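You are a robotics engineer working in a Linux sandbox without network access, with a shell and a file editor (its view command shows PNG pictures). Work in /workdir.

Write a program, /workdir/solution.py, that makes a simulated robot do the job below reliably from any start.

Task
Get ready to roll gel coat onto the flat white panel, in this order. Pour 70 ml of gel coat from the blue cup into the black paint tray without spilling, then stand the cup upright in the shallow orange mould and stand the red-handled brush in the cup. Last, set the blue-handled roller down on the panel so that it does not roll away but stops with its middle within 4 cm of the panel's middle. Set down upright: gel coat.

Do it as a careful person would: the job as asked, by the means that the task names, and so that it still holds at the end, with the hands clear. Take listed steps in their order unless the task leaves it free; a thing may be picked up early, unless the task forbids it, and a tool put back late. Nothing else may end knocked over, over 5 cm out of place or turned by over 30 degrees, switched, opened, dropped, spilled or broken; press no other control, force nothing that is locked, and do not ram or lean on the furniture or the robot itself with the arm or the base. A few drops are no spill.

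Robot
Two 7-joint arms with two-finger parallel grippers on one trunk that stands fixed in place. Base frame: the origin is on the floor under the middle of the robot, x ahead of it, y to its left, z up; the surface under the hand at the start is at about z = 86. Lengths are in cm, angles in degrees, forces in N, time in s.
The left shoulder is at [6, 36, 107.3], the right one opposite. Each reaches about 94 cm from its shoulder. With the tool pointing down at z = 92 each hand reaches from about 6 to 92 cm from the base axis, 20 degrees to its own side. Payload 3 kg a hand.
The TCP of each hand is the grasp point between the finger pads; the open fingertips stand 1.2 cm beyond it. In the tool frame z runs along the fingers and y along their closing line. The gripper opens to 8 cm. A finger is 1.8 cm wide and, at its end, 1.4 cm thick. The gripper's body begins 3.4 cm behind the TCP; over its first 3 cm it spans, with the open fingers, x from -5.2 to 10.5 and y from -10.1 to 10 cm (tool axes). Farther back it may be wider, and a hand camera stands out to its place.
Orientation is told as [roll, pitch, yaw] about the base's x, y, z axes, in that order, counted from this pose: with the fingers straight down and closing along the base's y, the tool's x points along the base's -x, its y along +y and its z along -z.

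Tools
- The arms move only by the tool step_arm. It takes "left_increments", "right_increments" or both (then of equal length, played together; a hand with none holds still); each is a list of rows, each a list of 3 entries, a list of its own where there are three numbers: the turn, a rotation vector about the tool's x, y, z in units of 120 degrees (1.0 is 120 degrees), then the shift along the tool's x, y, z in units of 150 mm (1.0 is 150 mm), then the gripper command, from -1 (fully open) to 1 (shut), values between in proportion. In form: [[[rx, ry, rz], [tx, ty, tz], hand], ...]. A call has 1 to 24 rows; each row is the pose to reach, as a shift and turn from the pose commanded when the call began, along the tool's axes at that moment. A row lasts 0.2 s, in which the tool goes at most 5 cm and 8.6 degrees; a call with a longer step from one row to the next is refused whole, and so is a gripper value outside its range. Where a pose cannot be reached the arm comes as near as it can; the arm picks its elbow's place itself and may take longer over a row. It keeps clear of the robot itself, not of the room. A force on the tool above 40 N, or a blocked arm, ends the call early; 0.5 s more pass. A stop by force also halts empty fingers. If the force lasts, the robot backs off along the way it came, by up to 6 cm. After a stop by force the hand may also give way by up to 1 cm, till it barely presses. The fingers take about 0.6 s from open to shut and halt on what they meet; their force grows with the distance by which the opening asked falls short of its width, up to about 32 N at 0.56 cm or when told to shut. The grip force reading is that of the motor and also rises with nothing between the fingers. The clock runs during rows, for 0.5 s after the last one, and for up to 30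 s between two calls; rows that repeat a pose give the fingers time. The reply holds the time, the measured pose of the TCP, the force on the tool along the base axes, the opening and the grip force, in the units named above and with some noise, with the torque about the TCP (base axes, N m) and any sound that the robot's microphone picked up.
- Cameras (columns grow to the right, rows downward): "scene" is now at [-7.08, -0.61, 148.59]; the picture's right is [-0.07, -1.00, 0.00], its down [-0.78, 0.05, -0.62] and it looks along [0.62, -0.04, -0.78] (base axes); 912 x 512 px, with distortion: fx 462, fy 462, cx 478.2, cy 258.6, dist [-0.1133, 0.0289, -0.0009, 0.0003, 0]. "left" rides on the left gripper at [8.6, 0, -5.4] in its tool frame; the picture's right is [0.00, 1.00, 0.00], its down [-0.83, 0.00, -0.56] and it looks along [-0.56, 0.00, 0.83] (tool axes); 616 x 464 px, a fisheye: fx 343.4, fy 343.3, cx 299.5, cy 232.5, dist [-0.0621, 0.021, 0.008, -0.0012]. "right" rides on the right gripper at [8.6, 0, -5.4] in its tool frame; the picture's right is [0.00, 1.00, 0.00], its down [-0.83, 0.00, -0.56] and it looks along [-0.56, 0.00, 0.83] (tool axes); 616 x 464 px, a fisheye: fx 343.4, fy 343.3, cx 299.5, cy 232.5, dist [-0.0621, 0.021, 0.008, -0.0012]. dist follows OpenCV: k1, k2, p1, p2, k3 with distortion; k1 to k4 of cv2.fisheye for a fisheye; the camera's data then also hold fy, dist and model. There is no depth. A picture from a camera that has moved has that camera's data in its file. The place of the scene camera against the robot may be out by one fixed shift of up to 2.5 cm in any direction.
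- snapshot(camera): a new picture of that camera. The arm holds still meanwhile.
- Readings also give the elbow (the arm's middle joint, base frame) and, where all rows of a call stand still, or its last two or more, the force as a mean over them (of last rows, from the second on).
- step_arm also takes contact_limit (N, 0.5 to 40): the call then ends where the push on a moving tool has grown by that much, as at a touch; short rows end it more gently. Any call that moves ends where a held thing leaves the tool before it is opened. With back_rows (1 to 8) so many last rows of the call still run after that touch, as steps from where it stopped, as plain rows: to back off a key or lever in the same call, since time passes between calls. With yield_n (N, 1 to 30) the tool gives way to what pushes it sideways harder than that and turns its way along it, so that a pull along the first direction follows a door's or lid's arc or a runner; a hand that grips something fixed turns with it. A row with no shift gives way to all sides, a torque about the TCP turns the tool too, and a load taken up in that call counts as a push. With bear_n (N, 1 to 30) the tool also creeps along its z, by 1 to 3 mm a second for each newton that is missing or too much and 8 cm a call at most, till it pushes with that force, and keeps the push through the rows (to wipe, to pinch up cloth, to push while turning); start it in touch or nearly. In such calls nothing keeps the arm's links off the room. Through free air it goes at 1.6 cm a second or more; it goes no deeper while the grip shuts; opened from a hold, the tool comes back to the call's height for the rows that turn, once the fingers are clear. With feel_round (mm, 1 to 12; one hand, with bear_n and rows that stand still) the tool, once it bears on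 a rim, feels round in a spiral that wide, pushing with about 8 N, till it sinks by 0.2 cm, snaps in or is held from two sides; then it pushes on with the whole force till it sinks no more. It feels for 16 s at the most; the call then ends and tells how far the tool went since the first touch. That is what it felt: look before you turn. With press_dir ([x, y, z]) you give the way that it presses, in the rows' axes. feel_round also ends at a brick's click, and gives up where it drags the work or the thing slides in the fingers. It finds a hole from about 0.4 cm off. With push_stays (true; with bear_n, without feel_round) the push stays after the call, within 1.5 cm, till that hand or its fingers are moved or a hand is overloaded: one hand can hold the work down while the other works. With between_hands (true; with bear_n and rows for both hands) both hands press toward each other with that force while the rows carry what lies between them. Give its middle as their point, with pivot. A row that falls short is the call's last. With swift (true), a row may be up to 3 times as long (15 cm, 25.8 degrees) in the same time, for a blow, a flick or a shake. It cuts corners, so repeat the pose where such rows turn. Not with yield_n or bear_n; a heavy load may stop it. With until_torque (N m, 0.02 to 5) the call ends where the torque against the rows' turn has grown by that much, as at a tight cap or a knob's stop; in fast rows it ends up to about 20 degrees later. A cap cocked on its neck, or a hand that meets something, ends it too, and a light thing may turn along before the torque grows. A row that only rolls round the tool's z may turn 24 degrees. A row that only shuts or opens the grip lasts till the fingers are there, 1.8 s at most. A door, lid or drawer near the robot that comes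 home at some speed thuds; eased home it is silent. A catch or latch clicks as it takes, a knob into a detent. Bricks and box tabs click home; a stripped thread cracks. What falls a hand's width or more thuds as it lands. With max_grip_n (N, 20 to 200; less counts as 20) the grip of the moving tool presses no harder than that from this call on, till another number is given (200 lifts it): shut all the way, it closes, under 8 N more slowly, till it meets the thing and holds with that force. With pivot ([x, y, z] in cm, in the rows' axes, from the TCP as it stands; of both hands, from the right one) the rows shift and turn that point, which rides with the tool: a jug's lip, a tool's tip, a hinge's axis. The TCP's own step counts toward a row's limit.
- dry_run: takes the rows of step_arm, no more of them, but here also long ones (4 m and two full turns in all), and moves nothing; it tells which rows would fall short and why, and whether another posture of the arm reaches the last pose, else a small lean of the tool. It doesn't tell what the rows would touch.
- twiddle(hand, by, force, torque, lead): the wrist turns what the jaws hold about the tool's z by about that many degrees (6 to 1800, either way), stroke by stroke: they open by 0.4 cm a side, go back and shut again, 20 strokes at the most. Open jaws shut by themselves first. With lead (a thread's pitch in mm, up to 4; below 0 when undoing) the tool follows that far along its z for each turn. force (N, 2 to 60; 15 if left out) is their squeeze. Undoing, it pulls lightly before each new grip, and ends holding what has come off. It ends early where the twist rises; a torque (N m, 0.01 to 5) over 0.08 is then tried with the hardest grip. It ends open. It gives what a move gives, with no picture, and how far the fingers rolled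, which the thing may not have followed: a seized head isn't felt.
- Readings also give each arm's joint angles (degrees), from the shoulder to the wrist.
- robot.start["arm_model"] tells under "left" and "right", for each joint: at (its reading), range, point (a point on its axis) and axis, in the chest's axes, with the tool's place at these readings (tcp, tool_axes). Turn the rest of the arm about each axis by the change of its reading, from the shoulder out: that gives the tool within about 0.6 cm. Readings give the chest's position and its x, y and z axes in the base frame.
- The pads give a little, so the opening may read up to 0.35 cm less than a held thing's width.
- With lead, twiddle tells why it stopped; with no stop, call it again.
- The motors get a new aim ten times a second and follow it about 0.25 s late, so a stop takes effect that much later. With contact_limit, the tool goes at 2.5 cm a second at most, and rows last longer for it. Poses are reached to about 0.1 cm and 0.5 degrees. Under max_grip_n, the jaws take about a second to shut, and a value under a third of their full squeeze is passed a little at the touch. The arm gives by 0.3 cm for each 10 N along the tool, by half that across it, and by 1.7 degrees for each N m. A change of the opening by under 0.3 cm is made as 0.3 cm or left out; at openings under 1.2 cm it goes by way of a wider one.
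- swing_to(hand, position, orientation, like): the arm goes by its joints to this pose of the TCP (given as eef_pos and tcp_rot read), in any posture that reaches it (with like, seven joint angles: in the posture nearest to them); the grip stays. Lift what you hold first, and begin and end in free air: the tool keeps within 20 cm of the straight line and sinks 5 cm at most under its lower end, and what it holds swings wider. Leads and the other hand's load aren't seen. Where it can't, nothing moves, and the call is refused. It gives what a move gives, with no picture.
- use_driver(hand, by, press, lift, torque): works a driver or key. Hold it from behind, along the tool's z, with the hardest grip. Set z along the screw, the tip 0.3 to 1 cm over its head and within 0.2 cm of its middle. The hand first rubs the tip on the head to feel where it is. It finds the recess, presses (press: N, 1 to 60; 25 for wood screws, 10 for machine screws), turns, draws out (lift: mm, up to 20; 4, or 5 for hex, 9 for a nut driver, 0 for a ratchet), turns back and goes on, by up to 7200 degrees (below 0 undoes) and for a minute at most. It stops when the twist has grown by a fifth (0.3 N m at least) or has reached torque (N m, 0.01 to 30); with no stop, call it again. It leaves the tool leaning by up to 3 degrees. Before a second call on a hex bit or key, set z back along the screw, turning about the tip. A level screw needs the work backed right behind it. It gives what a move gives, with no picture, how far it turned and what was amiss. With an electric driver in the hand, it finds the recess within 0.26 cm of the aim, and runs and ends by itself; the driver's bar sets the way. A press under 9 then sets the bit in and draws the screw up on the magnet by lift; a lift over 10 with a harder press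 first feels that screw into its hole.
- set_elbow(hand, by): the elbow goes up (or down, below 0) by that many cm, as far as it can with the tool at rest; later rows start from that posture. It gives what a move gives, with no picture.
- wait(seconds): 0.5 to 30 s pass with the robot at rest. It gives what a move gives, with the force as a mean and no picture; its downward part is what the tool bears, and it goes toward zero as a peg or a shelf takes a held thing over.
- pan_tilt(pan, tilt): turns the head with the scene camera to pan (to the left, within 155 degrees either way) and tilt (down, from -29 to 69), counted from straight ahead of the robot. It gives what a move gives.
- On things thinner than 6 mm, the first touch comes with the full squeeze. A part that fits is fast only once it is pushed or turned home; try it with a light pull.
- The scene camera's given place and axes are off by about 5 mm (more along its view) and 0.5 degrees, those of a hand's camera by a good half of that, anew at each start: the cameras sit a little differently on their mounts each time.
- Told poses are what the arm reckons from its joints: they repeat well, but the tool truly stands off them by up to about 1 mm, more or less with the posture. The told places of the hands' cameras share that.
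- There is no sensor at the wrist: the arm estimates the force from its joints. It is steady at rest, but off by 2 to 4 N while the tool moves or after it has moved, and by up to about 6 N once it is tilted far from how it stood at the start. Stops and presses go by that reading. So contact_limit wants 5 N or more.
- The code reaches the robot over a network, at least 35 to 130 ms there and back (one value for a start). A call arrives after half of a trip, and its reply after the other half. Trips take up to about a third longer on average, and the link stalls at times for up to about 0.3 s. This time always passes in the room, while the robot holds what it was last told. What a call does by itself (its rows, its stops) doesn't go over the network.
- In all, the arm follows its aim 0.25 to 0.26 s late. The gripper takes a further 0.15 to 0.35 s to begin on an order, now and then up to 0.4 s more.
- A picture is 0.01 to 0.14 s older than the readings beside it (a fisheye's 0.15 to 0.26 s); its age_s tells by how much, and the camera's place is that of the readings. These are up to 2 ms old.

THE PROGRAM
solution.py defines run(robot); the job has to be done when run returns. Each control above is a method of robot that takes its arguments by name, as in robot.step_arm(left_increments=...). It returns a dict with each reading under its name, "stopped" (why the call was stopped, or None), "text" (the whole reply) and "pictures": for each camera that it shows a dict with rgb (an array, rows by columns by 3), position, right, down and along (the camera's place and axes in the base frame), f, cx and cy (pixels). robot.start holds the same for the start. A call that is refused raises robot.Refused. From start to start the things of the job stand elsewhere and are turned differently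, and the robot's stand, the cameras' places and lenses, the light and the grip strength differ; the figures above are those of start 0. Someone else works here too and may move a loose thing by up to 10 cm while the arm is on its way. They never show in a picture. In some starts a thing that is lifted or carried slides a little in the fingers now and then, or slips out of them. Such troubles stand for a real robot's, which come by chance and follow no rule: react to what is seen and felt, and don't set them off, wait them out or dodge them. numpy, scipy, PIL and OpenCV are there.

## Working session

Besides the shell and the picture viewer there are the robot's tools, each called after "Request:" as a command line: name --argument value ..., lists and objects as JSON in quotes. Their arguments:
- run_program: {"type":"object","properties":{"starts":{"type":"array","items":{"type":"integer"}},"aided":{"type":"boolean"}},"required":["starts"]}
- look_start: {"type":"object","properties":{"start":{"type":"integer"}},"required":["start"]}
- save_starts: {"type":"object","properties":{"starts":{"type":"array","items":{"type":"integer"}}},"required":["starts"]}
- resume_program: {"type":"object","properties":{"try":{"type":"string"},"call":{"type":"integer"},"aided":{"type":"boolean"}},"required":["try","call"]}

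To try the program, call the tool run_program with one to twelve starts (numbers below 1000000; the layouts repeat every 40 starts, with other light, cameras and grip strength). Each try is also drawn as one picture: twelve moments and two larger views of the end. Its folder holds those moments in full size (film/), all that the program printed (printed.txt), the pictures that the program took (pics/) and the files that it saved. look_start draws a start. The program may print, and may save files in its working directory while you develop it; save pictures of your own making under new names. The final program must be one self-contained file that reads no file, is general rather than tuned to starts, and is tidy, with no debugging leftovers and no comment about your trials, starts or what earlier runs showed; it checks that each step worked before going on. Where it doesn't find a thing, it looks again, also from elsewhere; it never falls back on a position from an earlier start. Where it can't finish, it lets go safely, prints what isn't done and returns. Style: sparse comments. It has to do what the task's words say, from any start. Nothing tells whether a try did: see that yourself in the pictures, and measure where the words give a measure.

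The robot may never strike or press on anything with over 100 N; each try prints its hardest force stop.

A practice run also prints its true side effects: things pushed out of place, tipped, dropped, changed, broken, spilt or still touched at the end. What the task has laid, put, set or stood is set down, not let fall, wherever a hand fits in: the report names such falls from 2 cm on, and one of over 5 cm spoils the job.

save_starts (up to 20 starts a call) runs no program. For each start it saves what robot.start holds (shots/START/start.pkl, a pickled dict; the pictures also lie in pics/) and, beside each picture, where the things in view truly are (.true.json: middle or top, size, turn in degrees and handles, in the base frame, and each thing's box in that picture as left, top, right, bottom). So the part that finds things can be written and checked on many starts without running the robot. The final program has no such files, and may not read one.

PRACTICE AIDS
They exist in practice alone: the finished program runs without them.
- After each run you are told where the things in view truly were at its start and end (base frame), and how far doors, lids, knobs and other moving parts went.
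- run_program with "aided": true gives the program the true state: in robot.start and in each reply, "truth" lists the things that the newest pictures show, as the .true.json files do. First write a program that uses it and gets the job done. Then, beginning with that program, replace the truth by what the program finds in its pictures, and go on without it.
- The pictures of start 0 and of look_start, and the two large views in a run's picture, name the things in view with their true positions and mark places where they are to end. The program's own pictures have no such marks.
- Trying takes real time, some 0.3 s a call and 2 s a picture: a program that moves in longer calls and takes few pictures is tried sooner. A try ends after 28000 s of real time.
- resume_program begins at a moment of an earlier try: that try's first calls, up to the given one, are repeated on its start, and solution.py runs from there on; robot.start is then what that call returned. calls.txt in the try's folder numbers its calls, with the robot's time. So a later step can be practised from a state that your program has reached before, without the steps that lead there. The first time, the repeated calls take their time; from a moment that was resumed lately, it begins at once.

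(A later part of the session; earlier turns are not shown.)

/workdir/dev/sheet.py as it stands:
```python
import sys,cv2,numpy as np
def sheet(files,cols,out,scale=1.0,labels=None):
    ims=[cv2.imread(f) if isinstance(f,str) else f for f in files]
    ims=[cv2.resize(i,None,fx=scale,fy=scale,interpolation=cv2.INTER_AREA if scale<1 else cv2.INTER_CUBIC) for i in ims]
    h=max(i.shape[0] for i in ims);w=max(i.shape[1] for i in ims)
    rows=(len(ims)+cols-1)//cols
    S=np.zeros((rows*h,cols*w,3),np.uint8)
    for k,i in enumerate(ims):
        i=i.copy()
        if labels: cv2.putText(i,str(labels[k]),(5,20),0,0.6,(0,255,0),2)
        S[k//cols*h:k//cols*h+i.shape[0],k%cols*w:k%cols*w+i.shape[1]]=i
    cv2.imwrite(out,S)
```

View /workdir/dev/s0.png

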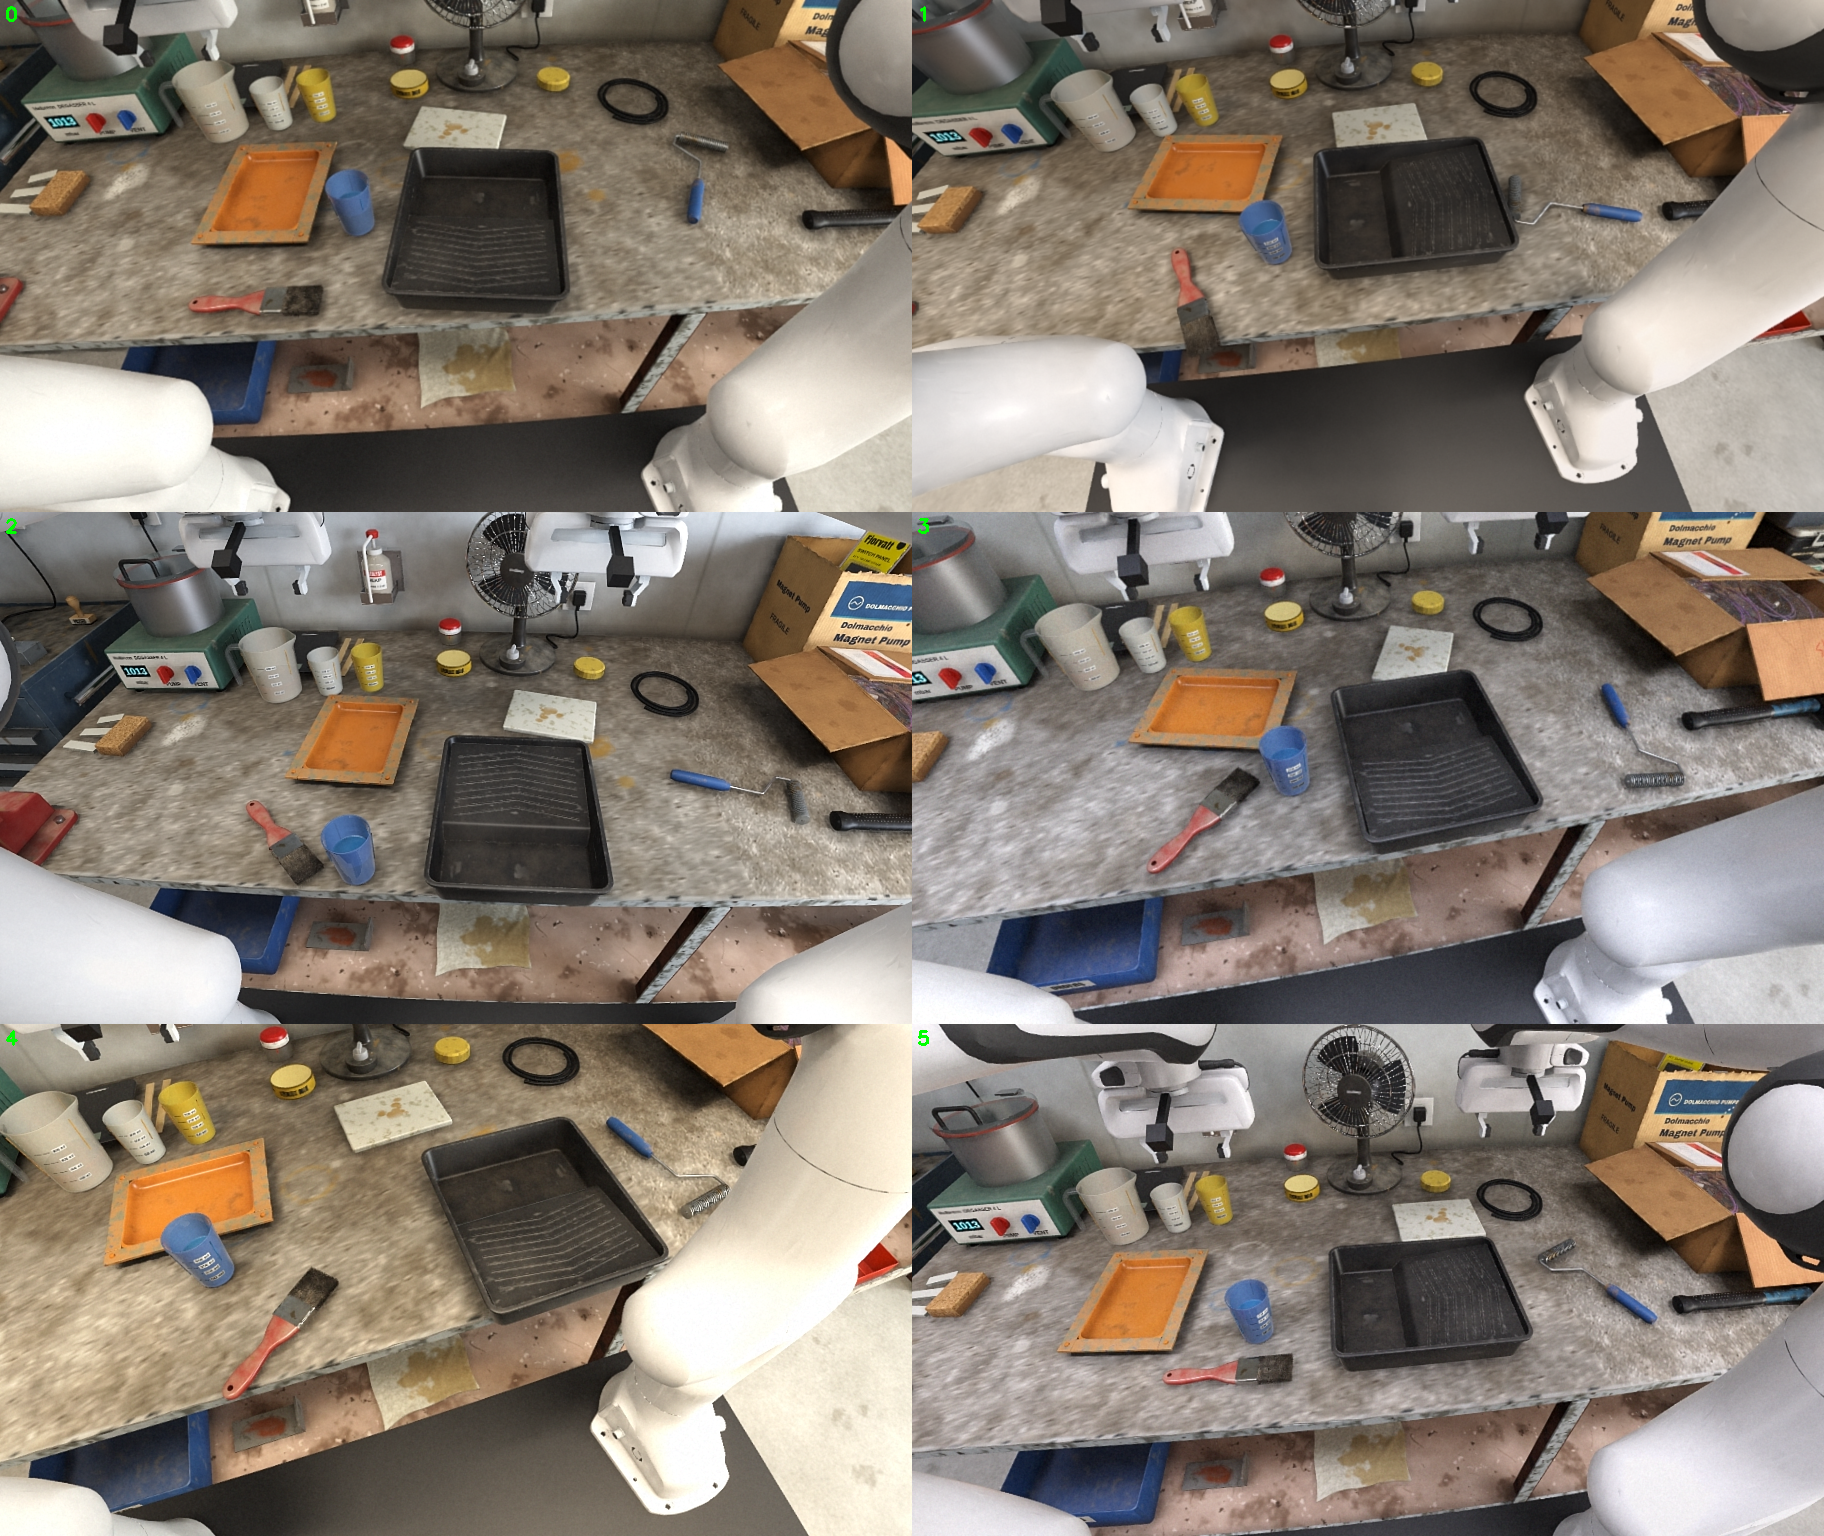

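View /workdir/dev/s1.png

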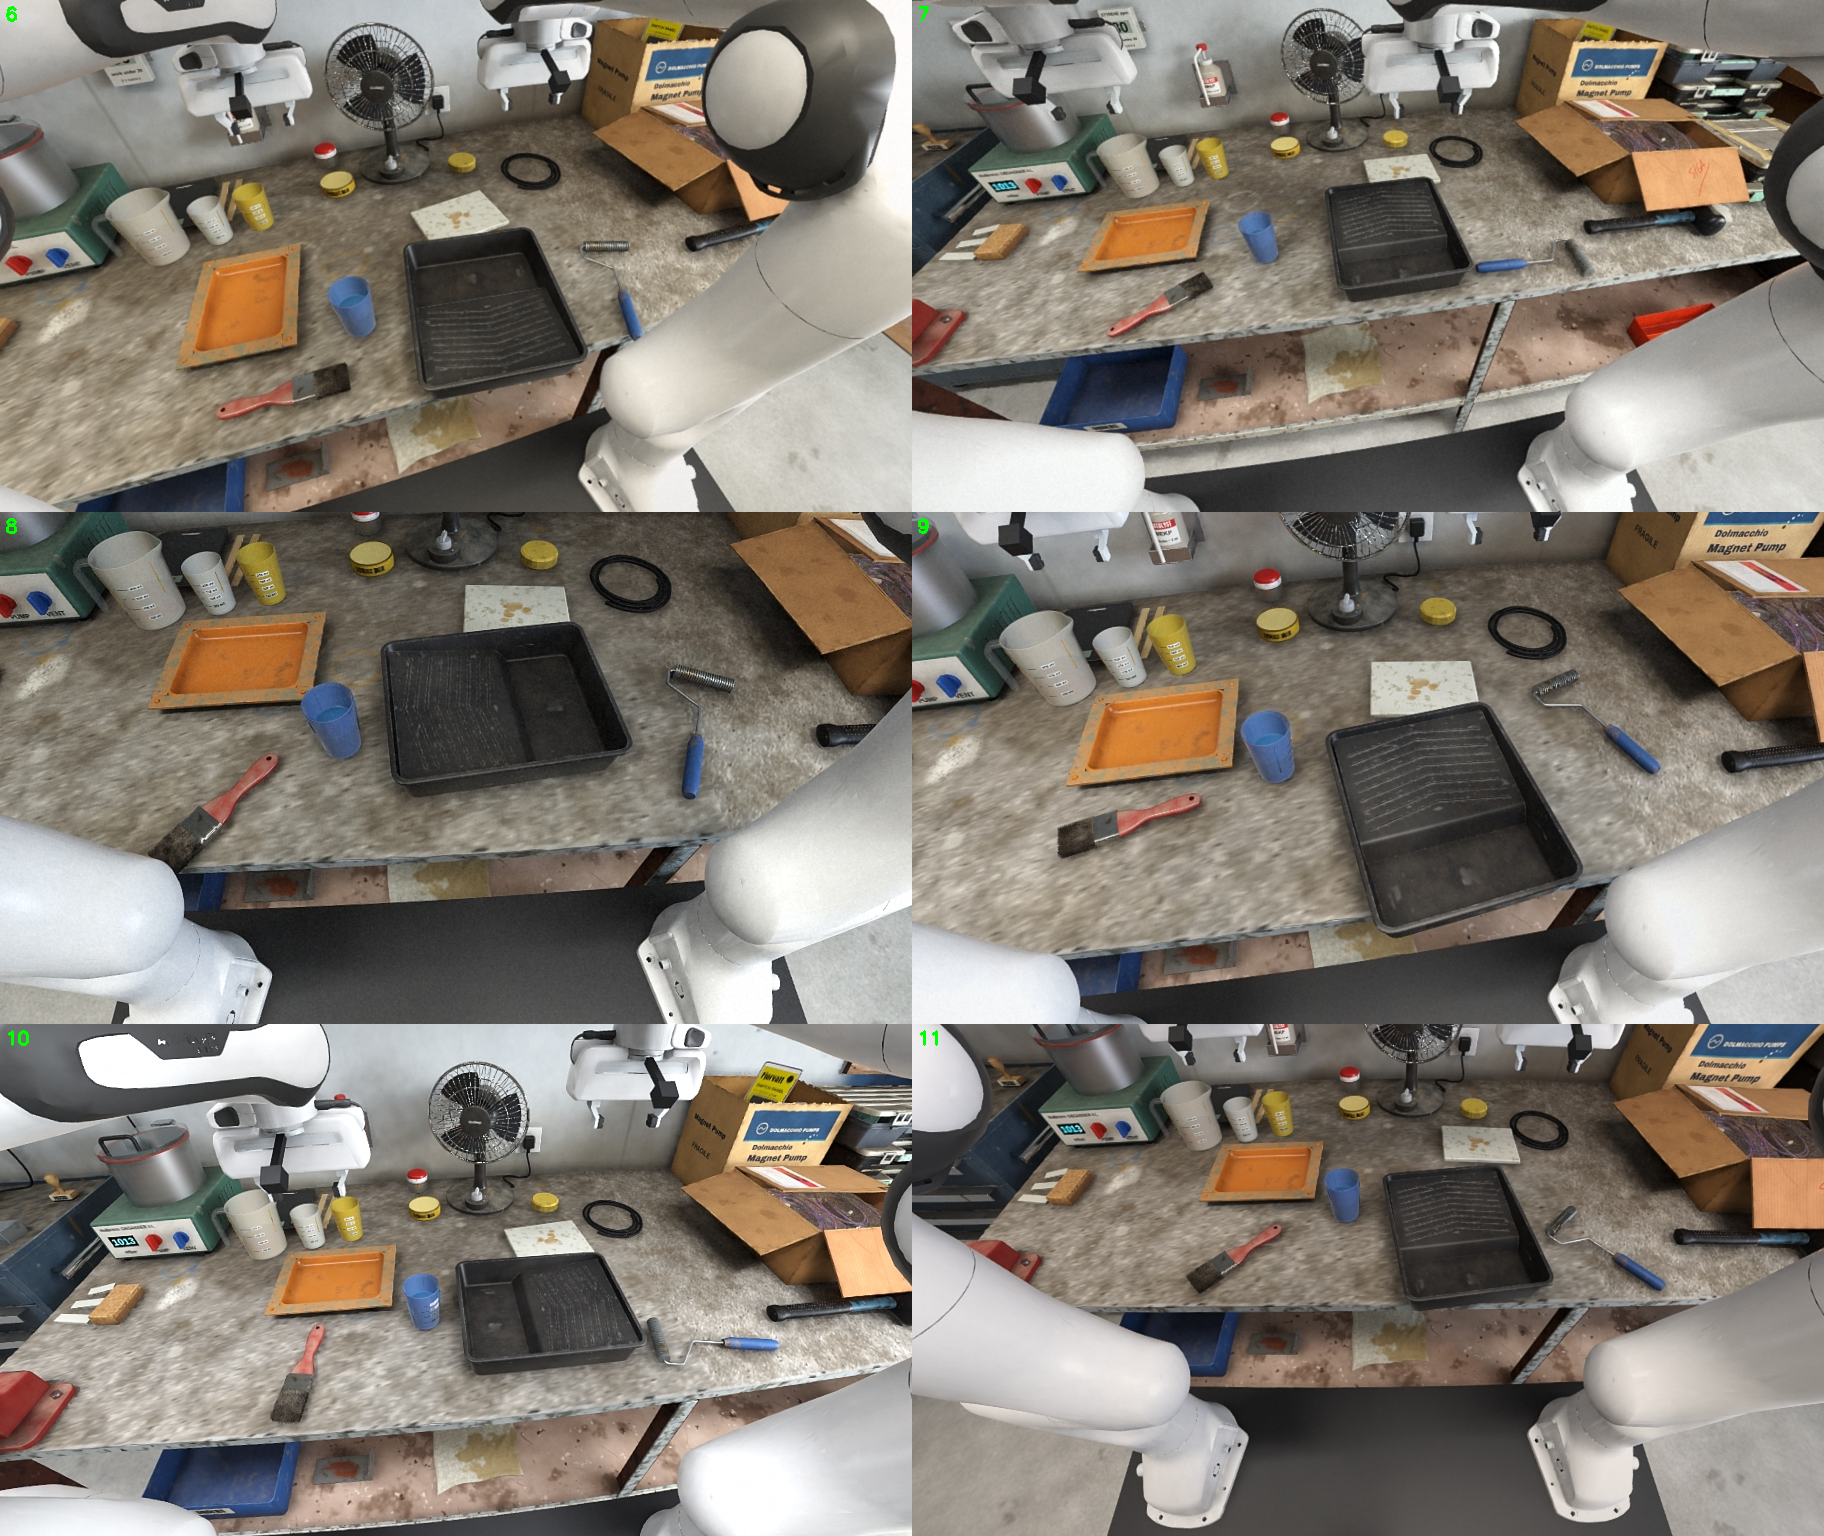

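View /workdir/dev/s2.png

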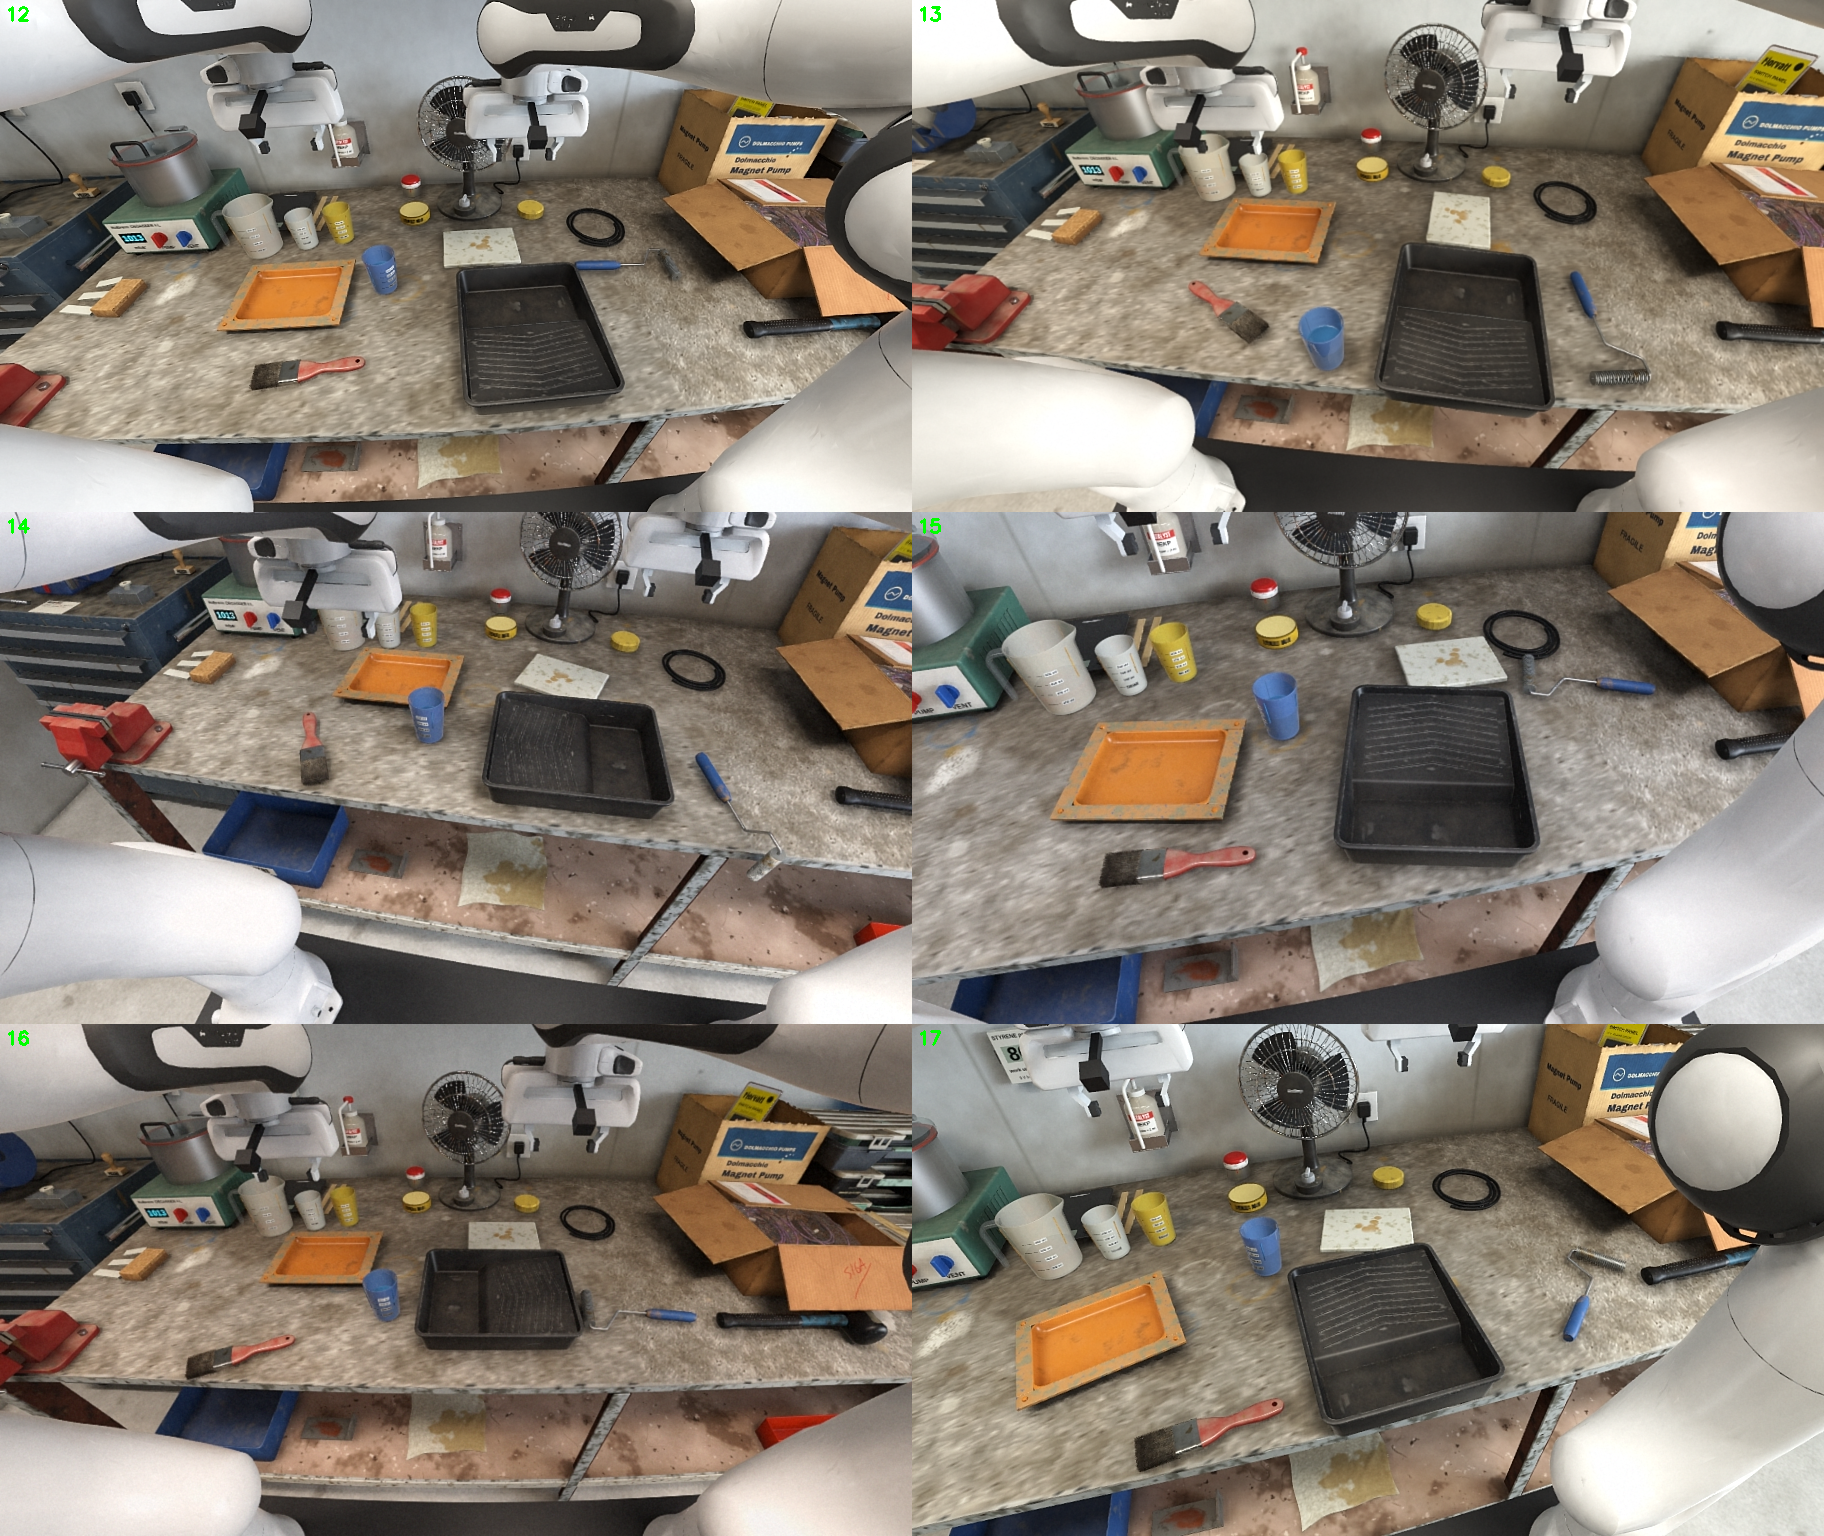

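```bash
cd /workdir; python3 -c "
import sys,json; sys.path.insert(0,'dev')
from sheet import *
ims=[];L=[]
for i in range(20):
  for c in ['scene','left']:
    T={t['name']:t for t in json.load(open(f'shots/{i}/pics/000_{c}.true.json'))['things']}
    if 'gel coat cup' not in T: continue
    b=T['gel coat cup']['box']; im=cv2.imread(f'shots/{i}/pics/000_{c}.png')
    cx,cy=(b[0]+b[2])//2,(b[1]+b[3])//2; r=45 if c=='scene' else 60
    ims.append(cv2.resize(cv2.getRectSubPix(im,(2*r,2*r),(cx,cy)),(240,240),interpolation=cv2.INTER_CUBIC)); L.append(f'{i}{c[0]}')
sheet(ims,8,'dev/cups.png',1.0,L)
"
```

```text
(no output)
```

View /workdir/dev/cups.png

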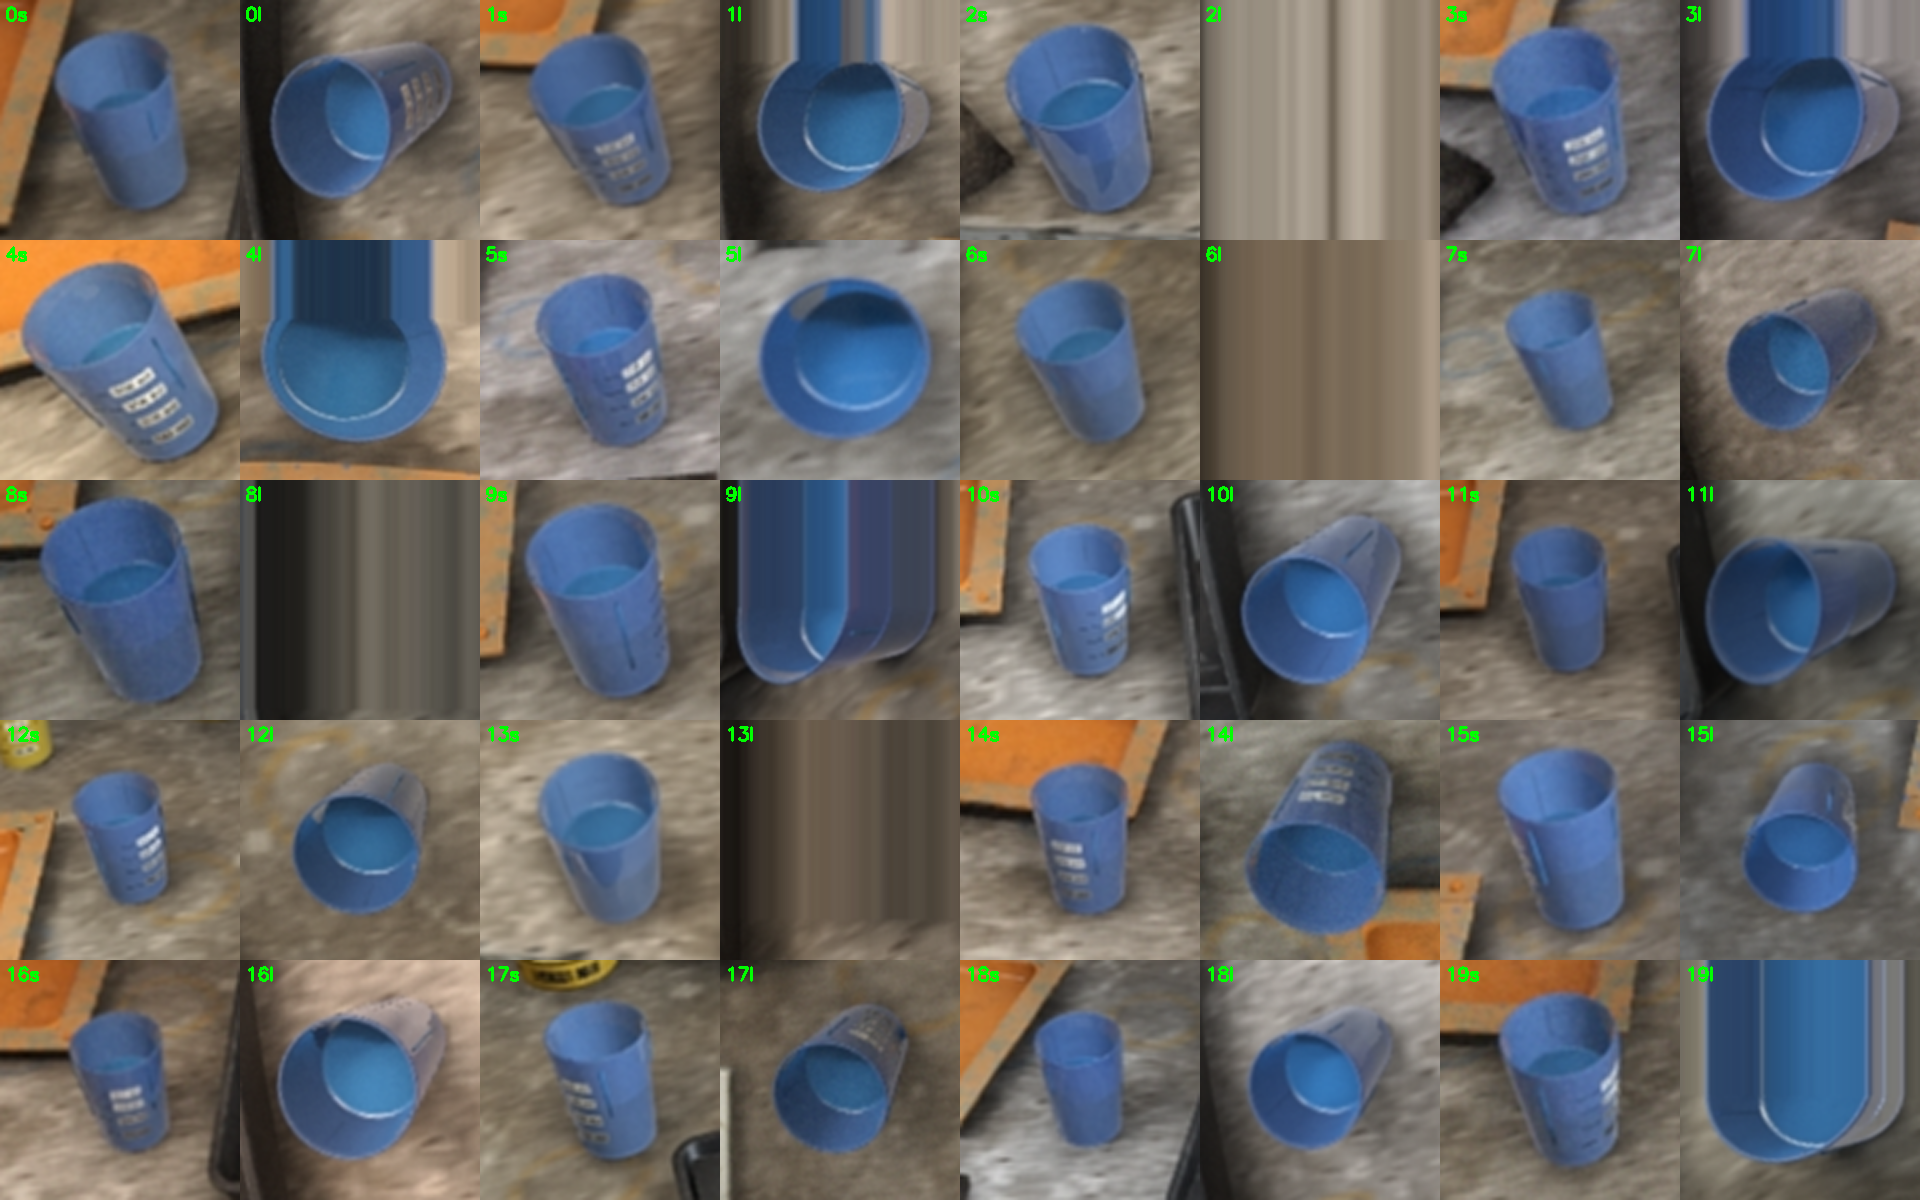

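```bash
cd /workdir; cat > dev/base.py <<'E'
import pickle
import cv2
import numpy as np
from scipy.spatial.transform import Rotation as Rot

R0 = np.diag([-1.0, 1.0, -1.0])
UP = np.array([0, 0, 1.0])

def heading(a):
    a = np.radians(a)
    return np.array([np.cos(a), np.sin(a), 0.0])

def turn(axis, deg):
    return Rot.from_rotvec(np.radians(deg) * np.asarray(axis, float) / np.linalg.norm(axis)).as_matrix()

def tool(az, lean):
    """camera side toward az; fingers lean toward az by lean degrees"""
    return turn(UP, az) @ turn([0, 1, 0], -lean) @ np.diag([1.0, -1.0, -1.0])

class Arm:
    def __init__(s, robot, side, st):
        s.robot, s.side, s.st = robot, side, st
        s.grip = -1.0
    @property
    def p(s): return np.array(s.st['r'][s.side + '_eef_pos'], float)
    @property
    def R(s): return Rot.from_euler('xyz', s.st['r'][s.side + '_tcp_rot'], degrees=True).as_matrix() @ R0
    def row(s, p, R, g=None):
        return [list(Rot.from_matrix(s.R.T @ R).as_rotvec(degrees=True) / 120), list(s.R.T @ (p - s.p) / 15), s.grip if g is None else g]
    def play(s, poses, **kw):
        for i in range(0, len(poses), 24):
            rows = [s.row(p, R) for p, R in poses[i:i + 24]]
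            r = s.robot.step_arm(**{s.side + '_increments': rows}, **kw)
            s.st['r'] = r
            if r['stopped']:
                print('STOP', r['stopped']); break
        return r
    def move(s, p, R=None, v=4.0, w=7.5, **kw):
        p = np.array(p, float); R = s.R if R is None else R
        rv = Rot.from_matrix(s.R.T @ R).as_rotvec()
        n = int(max(1, np.ceil(np.linalg.norm(p - s.p) / v), np.ceil(np.degrees(np.linalg.norm(rv)) / w)))
        return s.play([(s.p + (p - s.p) * k / n, s.R @ Rot.from_rotvec(rv * k / n).as_matrix()) for k in range(1, n + 1)], **kw)
    def fingers(s, g, n=5, **kw):
        s.grip = g
        return s.play([(s.p, s.R)] * n, **kw)
    def snap(s, name, cam=None):
        r = s.robot.snapshot(camera=cam or s.side)
        s.st['r'] = r
        pickle.dump(r, open(name + '.pkl', 'wb'))
        return r
E
cat > dev/e1.py <<'E'
def run(robot):
    st = {'r': robot.start}
    L, Rr = Arm(robot, 'left', st), Arm(robot, 'right', st)
    T = {t['name']: t for t in robot.start['truth']}
    print(robot.start['truth'])
    c = np.array(T['gel coat cup']['centre']); b = np.array(T['laminating brush']['centre'])
    ro = np.array(T['resin roller']['centre']); pa = np.array(T['fibreglass panel']['centre']); tr = np.array(T['paint tray']['centre'])
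    def view(A, name, target, az, lean, dist):
        R = tool(az, lean)
        al = R @ np.array([-0.562, 0, 0.827])
        p = target - al * dist - R @ np.array([8.6, 0, -5.4])
        r = A.move(p, R)
        print(name, list(r.keys()), list(r['pictures'].keys()))
        print(r['text']); print(np.round(p, 2), np.round(Rot.from_matrix(R @ R0.T).as_euler('xyz', degrees=True), 1))
        r = A.snap(name)
        return r
    view(Rr, 'roller', ro, 180, 20, 26)
    view(Rr, 'panel', pa, 180, 10, 30)
    Rr.move([40, -45, 120], R0)
    view(L, 'brush', b, 180, 20, 26)
    r = view(L, 'cup1', c + [0, 0, 5], 180, 25, 20)
    print(r['truth'])
    view(L, 'cup2', c + [0, 0, 5], -100, 25, 20)
    view(L, 'cup3', c + [0, 0, 0], -100, -15, 20)
    view(L, 'tray', tr, -120, 20, 38)
    print(robot.dry_run(left_increments=[L.row(L.p + [10, 0, 0], L.R), L.row(L.p + [70, 0, 0], L.R)]))
    L.snap('scene', 'scene')
E
cat dev/base.py dev/e1.py > solution.py
```

```text
(no output)
```

Request:
run_program --starts '[0]' --aided true

```text
start 0: the program crashed; ended at 3 s after 2 calls; force stops 0; side effects: none; picture: runs/002_start0/film.png
truly, at the start (base frame, cm): gel coat cup middle [50.6, 17.1, 91.0], turned 160.0 degrees; paint tray middle [45.7, -4.9, 89.2], turned 173.0 degrees; mould top [59.4, 35.1, 86.6], turned 177.0 degrees; laminating brush middle [34.0, 32.5, 86.8], turned -91.0 degrees; resin roller middle [57.5, -49.1, 87.2], turned -26.0 degrees; fibreglass panel middle [76.3, -1.8, 86.6], turned 165.0 degrees; hatch mould middle [59.4, 35.1, 87.3], turned 177.0 degrees; fume fan vanes middle [98.4, -7.1, 112.5], turned to 0.0 degrees (shut 0.0, open 180.0); mixing cup middle [84.5, 39.0, 91.0], turned -90.0 degrees; resin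 jug middle [83.3, 53.0, 93.2], turned 100.0 degrees; mixing cup middle [86.5, 29.0, 91.0], turned -90.0 degrees
truly, at the end (base frame, cm): gel coat cup middle [50.6, 17.1, 91.0], turned 160.0 degrees; paint tray middle [45.7, -4.9, 89.2], turned 173.0 degrees; mould top [59.4, 35.1, 86.6], turned 177.0 degrees; laminating brush middle [34.0, 32.5, 86.8], turned -91.0 degrees; resin roller middle [57.5, -49.1, 87.2], turned -26.0 degrees; fibreglass panel middle [76.3, -1.8, 86.6], turned 165.0 degrees; roller drum middle [68.3, -54.9, 87.2], turned to 0.9 degrees (shut 0.0, open 360.0); left carton flap middle [69.1, -70.0, 99.0], turned to 200.2 degrees (shut 0.0, open 190.0); hatch mould middle [59.4, 35.1, 87.3], turned 177.0 degrees; black cable middle [85.5, -44.9, 86.4]; wiring bag middle [68.3, -87.2, 96.7]; mixing cup middle [84.5, 39.0, 91.0], turned -90.0 degrees; resin jug middle [83.3, 53.0, 93.2], turned 100.0 degrees; mixing cup middle [86.5, 29.0, 91.0], turned -90.0 degrees
truly, parts that move: fume fan vanes turns from 0 (shut) to 180 (open) degrees: 0 at the start, 0 to 0 on the way, 0 at the end; roller drum turns from 0 (shut) to 360 (open) degrees: 0.9 at the start, 0.9 to 0.9 on the way, 0.9 at the end; left carton flap turns from 0 (shut) to 190 (open) degrees: 200.2 at the start, 200.2 to 200.2 on the way, 200.2 at the end
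tre': [84.5, 39.0, 91.0], 'size': [7.4, 7.2, 10.0], 'yaw': -90.0, 'tilt': 0, 'foot_top_z': [86.0, 96.0]}, {'name': 'resin jug', 'centre': [83.3, 53.0, 93.2], 'size': [17.3, 12.0, 14.5], 'yaw': 100.0, 'tilt': 0, 'foot_top_z': [86.0, 100.5], 'handles': [[81.9, 60.9, 94.0]]}, {'name': 'mixing cup', 'centre': [86.5, 29.0, 91.0], 'size': [7.4, 7.2, 10.0], 'yaw': -90.0, 'tilt': 0, 'foot_top_z': [86.0, 96.0]}]
roller ['stopped', 'text', 'clock', 'left_eef_pos', 'left_tcp_rot', 'left_contact_force', 'left_moment', 'left_gripper_width', 'left_gripper_force', 'left_joint angles', 'left_elbow', 'right_eef_pos', 'right_tcp_rot', 'right_contact_force', 'right_moment', 'right_gripper_width', 'right_gripper_force', 'right_joint angles', 'right_elbow', "right joints allow a turn about the tool's z of", 'chest position', 'chest axes', 'head pan, tilt', 'truth', 'pictures'] []
clock: 2.8
left_eef_pos: [53.44, 36.15, 119.36]
left_tcp_rot: [0.0, 0.0, 0.0]
left_contact_force: [1.6, 0.4, -0.8]
left_moment: [-0.05, 0.26, -0.11]
left_gripper_width: 8.01
left_gripper_force: 0.0
left_joint angles: [0.0, -15.8, -0.1, 117.7, -0.1, 78.0, -0.1]
left_elbow: [5.31, 35.99, 140.0]
right_eef_pos: [57.37, -49.08, 104.44]
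right_tcp_rot: [0.3, 20.3, 0.2]
right_contact_force: [0.2, 0.6, -1.5]
right_moment: [-0.09, 0.1, 0.02]
right_gripper_width: 8.01
right_gripper_force: 0.0
right_joint angles: [-1.4, 10.5, -12.2, 106.7, -2.3, 82.7, -13.2]
right_elbow: [19.6, -38.09, 136.91]
right joints allow a turn about the tool's z of: [130.0, -200.0]
chest position: [0.03, 0.02, 107.31]
chest axes: [[1.0, -0.0001, -0.0001], [0.0001, 1.0, -0.0003], [0.0001, 0.0003, 1.0]]
head pan, tilt: [-3.7, 51.5]
[ 57.36 -49.1  104.39] [ 0. 20. -0.]
Traceback (most recent call last):
  File "solution.py", line 68, in run
    view(Rr, 'panel', pa, 180, 10, 30)
    ~~~~^^^^^^^^^^^^^^^^^^^^^^^^^^^^^^
  File "solution.py", line 62, in view
    r = A.move(p, R)
  File "solution.py", line 40, in move
    rv = Rot.from_matrix(s.R.T @ R).as_rotvec()
                         ^^^
  File "solution.py", line 27, in R
    def R(s): return Rot.from_euler('xyz', s.st['r'][s.side + '_tcp_rot'], degrees=True).as_matrix() @ R0
                                           ~~~~~~~~~^^^^^^^^^^^^^^^^^^^^^
KeyError: 'right_tcp_rot'
```

```bash
cd /workdir; python3 - <<'E'
s=open('dev/base.py').read()
s=s.replace("""        s.st['r'] = r
        pickle.dump(r,""","""        r['state'] = {k: v for k, v in s.st['r'].items() if k != 'pictures'}
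        pickle.dump(r,""")
open('dev/base.py','w').write(s)
s=open('dev/e1.py').read()
s=s.replace("    print(robot.start['truth'])\n","").replace("print(r['text']); ","").replace("print(name, list(r.keys()), list(r['pictures'].keys()))","").replace("print(r['truth'])","print(r['truth'][:2], r['text'], r.keys())")
open('dev/e1.py','w').write(s)
E
cat dev/base.py dev/e1.py > solution.py
```

```text
(no output)
```

Request:
run_program --starts '[0]' --aided true

```text
start 0: the program ran to its end; ended at 24 s after 17 calls; force stops 0; side effects: none; picture: runs/003_start0/film.png
truly, at the start (base frame, cm): gel coat cup middle [50.6, 17.1, 91.0], turned 160.0 degrees; paint tray middle [45.7, -4.9, 89.2], turned 173.0 degrees; mould top [59.4, 35.1, 86.6], turned 177.0 degrees; laminating brush middle [34.0, 32.5, 86.8], turned -91.0 degrees; resin roller middle [57.5, -49.1, 87.2], turned -26.0 degrees; fibreglass panel middle [76.3, -1.8, 86.6], turned 165.0 degrees; hatch mould middle [59.4, 35.1, 87.3], turned 177.0 degrees; fume fan vanes middle [98.4, -7.1, 112.5], turned to 0.0 degrees (shut 0.0, open 180.0); mixing cup middle [84.5, 39.0, 91.0], turned -90.0 degrees; resin jug middle [83.3, 53.0, 93.2], turned 100.0 degrees; mixing cup middle [86.5, 29.0, 91.0], turned -90.0 degrees
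truly, at the end (base frame, cm): gel coat cup middle [50.6, 17.1, 91.0], turned 160.0 degrees; paint tray middle [45.7, -4.9, 89.2], turned 173.0 degrees; mould top [59.4, 35.1, 86.6], turned 177.0 degrees; laminating brush middle [34.0, 32.5, 86.8], turned -91.0 degrees; resin roller middle [57.5, -49.1, 87.2], turned -26.0 degrees; fibreglass panel middle [76.3, -1.8, 86.6], turned 165.0 degrees; left carton flap middle [69.1, -70.0, 99.0], turned to 200.2 degrees (shut 0.0, open 190.0); roller drum middle [68.3, -54.9, 87.2], turned to 0.9 degrees (shut 0.0, open 360.0)
truly, parts that move: fume fan vanes turns from 0 (shut) to 180 (open) degrees: 0 at the start, 0 to 0 on the way, 0 at the end; roller drum turns from 0 (shut) to 360 (open) degrees: 0.9 at the start, 0.9 to 0.9 on the way, 0.9 at the end; left carton flap turns from 0 (shut) to 190 (open) degrees: 200.2 at the start, 200.2 to 200.2 on the way, 200.2 at the end; fume fan speed dial turns from 0 (shut) to 120 (open) degrees: 0 at the start, 0 to 0 on the way, 0 at the end; dial turns from 0 (shut) to 355 (open) degrees: 0 at the start, 0 to 0 on the way, 0 at the end
[ 57.36 -49.1  104.39] [ 0. 20. -0.]
[ 71.54  -1.8  107.15] [-0. 10. -0.]
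[ 33.86  32.5  103.99] [ 0. 20. -0.]
[ 52.92  17.1  107.21] [ 0. 25. -0.]
[{'name': 'gel coat cup', 'centre': [50.6, 17.1, 91.0], 'size': [7.4, 7.2, 10.0], 'yaw': 160.0, 'tilt': 0, 'foot_top_z': [86.0, 96.0]}, {'name': 'paint tray', 'centre': [45.7, -4.9, 89.2], 'size': [34.0, 28.0, 6.5], 'yaw': 173.0, 'tilt': 0, 'foot_top_z': [86.0, 92.5]}] taken dict_keys(['stopped', 'text', 'taken', 'truth', 'pictures', 'state'])
[ 51.    19.38 107.21] [ 0. 25. 80.]
[ 49.66  11.75 101.08] [  0. -15.  80.]
[ 44.16  -7.57 118.02] [ 0. 20. 60.]
{'stopped': None, 'text': 'left hand would fall short: row 2 (row 2: the arm is stretched; short by 47.7 cm and 0.0 degrees; no clear posture reaches the last pose from here)', 'left hand would fall short': 'row 2 (row 2: the arm is stretched; short by 47.7 cm and 0.0 degrees; no clear posture reaches the last pose from here)', 'truth': [{'name': 'gel coat cup', 'centre': [50.6, 17.1, 91.0], 'size': [7.4, 7.2, 10.0], 'yaw': 160.0, 'tilt': 0, 'foot_top_z': [86.0, 96.0]}, {'name': 'paint tray', 'centre': [45.7, -4.9, 89.2], 'size': [34.0, 28.0, 6.5], 'yaw': 173.0, 'tilt': 0, 'foot_top_z': [86.0, 92.5]}, {'name': 'mould', 'top': [59.4, 35.1, 86.6], 'size': [20.6, 14.6], 'yaw': 177.0}, {'name': 'laminating brush', 'centre': [34.0, 32.5, 86.8], 'size': [22.0, 5.1, 1.7], 'yaw': -91.0, 'tilt': 0, 'foot_top_z': [86.0, 87.7], 'handles': [[34.2, 38.9, 86.8]]}, {'name': 'resin roller', 'centre': [57.5, -49.1, 87.2], 'size': [25.5, 11.6, 2.4], 'yaw': -26.0, 'tilt': 0, 'foot_top_z': [86.0, 88.5]}, {'name': 'fibreglass panel', 'centre': [76.3, -1.8, 86.6], 'size': [15.0, 20.0, 1.2], 'yaw': 165.0, 'tilt': 0, 'foot_top_z': [86.0, 87.2]}, {'name': 'left carton flap', 'centre': [69.1, -70.0, 99.0], 'handles': [[68.9, -64.5, 97.0]], 'moves': 'turns', 'axis': [-1.0,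 -0.07, 0.0], 'pivot': [69.0, -77.3, 101.7], 'now': 200.2, 'shut_open': [0.0, 190.0]}, {'name': 'roller drum', 'centre': [68.3, -54.9, 87.2], 'moves': 'turns', 'axis': [0.44, 0.9, 0.0], 'pivot': [68.3, -54.9, 87.2], 'now': 0.9, 'shut_open': [0.0, 360.0]}], 'pictures': {}}
```

```bash
cd /workdir; ls runs/003_start0 runs/003_start0/*/; cat runs/003_start0/calls.txt | head -20; python3 -c "
import sys,pickle; sys.path.insert(0,'dev')
from sheet import *
N=['roller','panel','brush','cup1','cup2','cup3','tray']
ims=[list(pickle.load(open(f'runs/003_start0/{n}.pkl','rb'))['pictures'].values())[0]['rgb'][:,:,::-1].copy() for n in N]
sheet(ims,3,'dev/a.png',1.0,N)
"
```

```text
runs/003_start0:
brush.pkl
calls.txt
cup1.pkl
cup2.pkl
cup3.pkl
film
film.png
panel.pkl
pics
printed.txt
roller.pkl
scene.pkl
solution.py
tray.pkl

runs/003_start0/film/:
00_0s.png
01_7s.png
02_7s.png
03_13s.png
04_13s.png
05_18s.png
06_18s.png
07_24s.png
08_24s.png
09_24s.png
10_24s.png
11_24s.png

runs/003_start0/pics/:
000_left.json
000_left.png
000_right.json
000_right.png
000_scene.json
000_scene.png
002_right.json
002_right.png
005_right.json
005_right.png
009_left.json
009_left.png
011_left.json
011_left.png
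014_left.json
014_left.png
016_left.json
016_left.png
019_left.json
019_left.png
021_scene.json
021_scene.png
1 3.0 s step_arm
2 3.1 s snapshot
3 6.9 s step_arm
4 7.0 s snapshot
5 10.7 s step_arm
6 12.8 s step_arm
7 12.9 s snapshot
8 15.0 s step_arm
9 15.1 s snapshot
10 18.0 s step_arm
11 18.1 s snapshot
12 21.5 s step_arm
13 21.6 s snapshot
14 23.9 s step_arm
15 24.0 s snapshot
16 24.1 s dry_run
17 24.3 s snapshot
```

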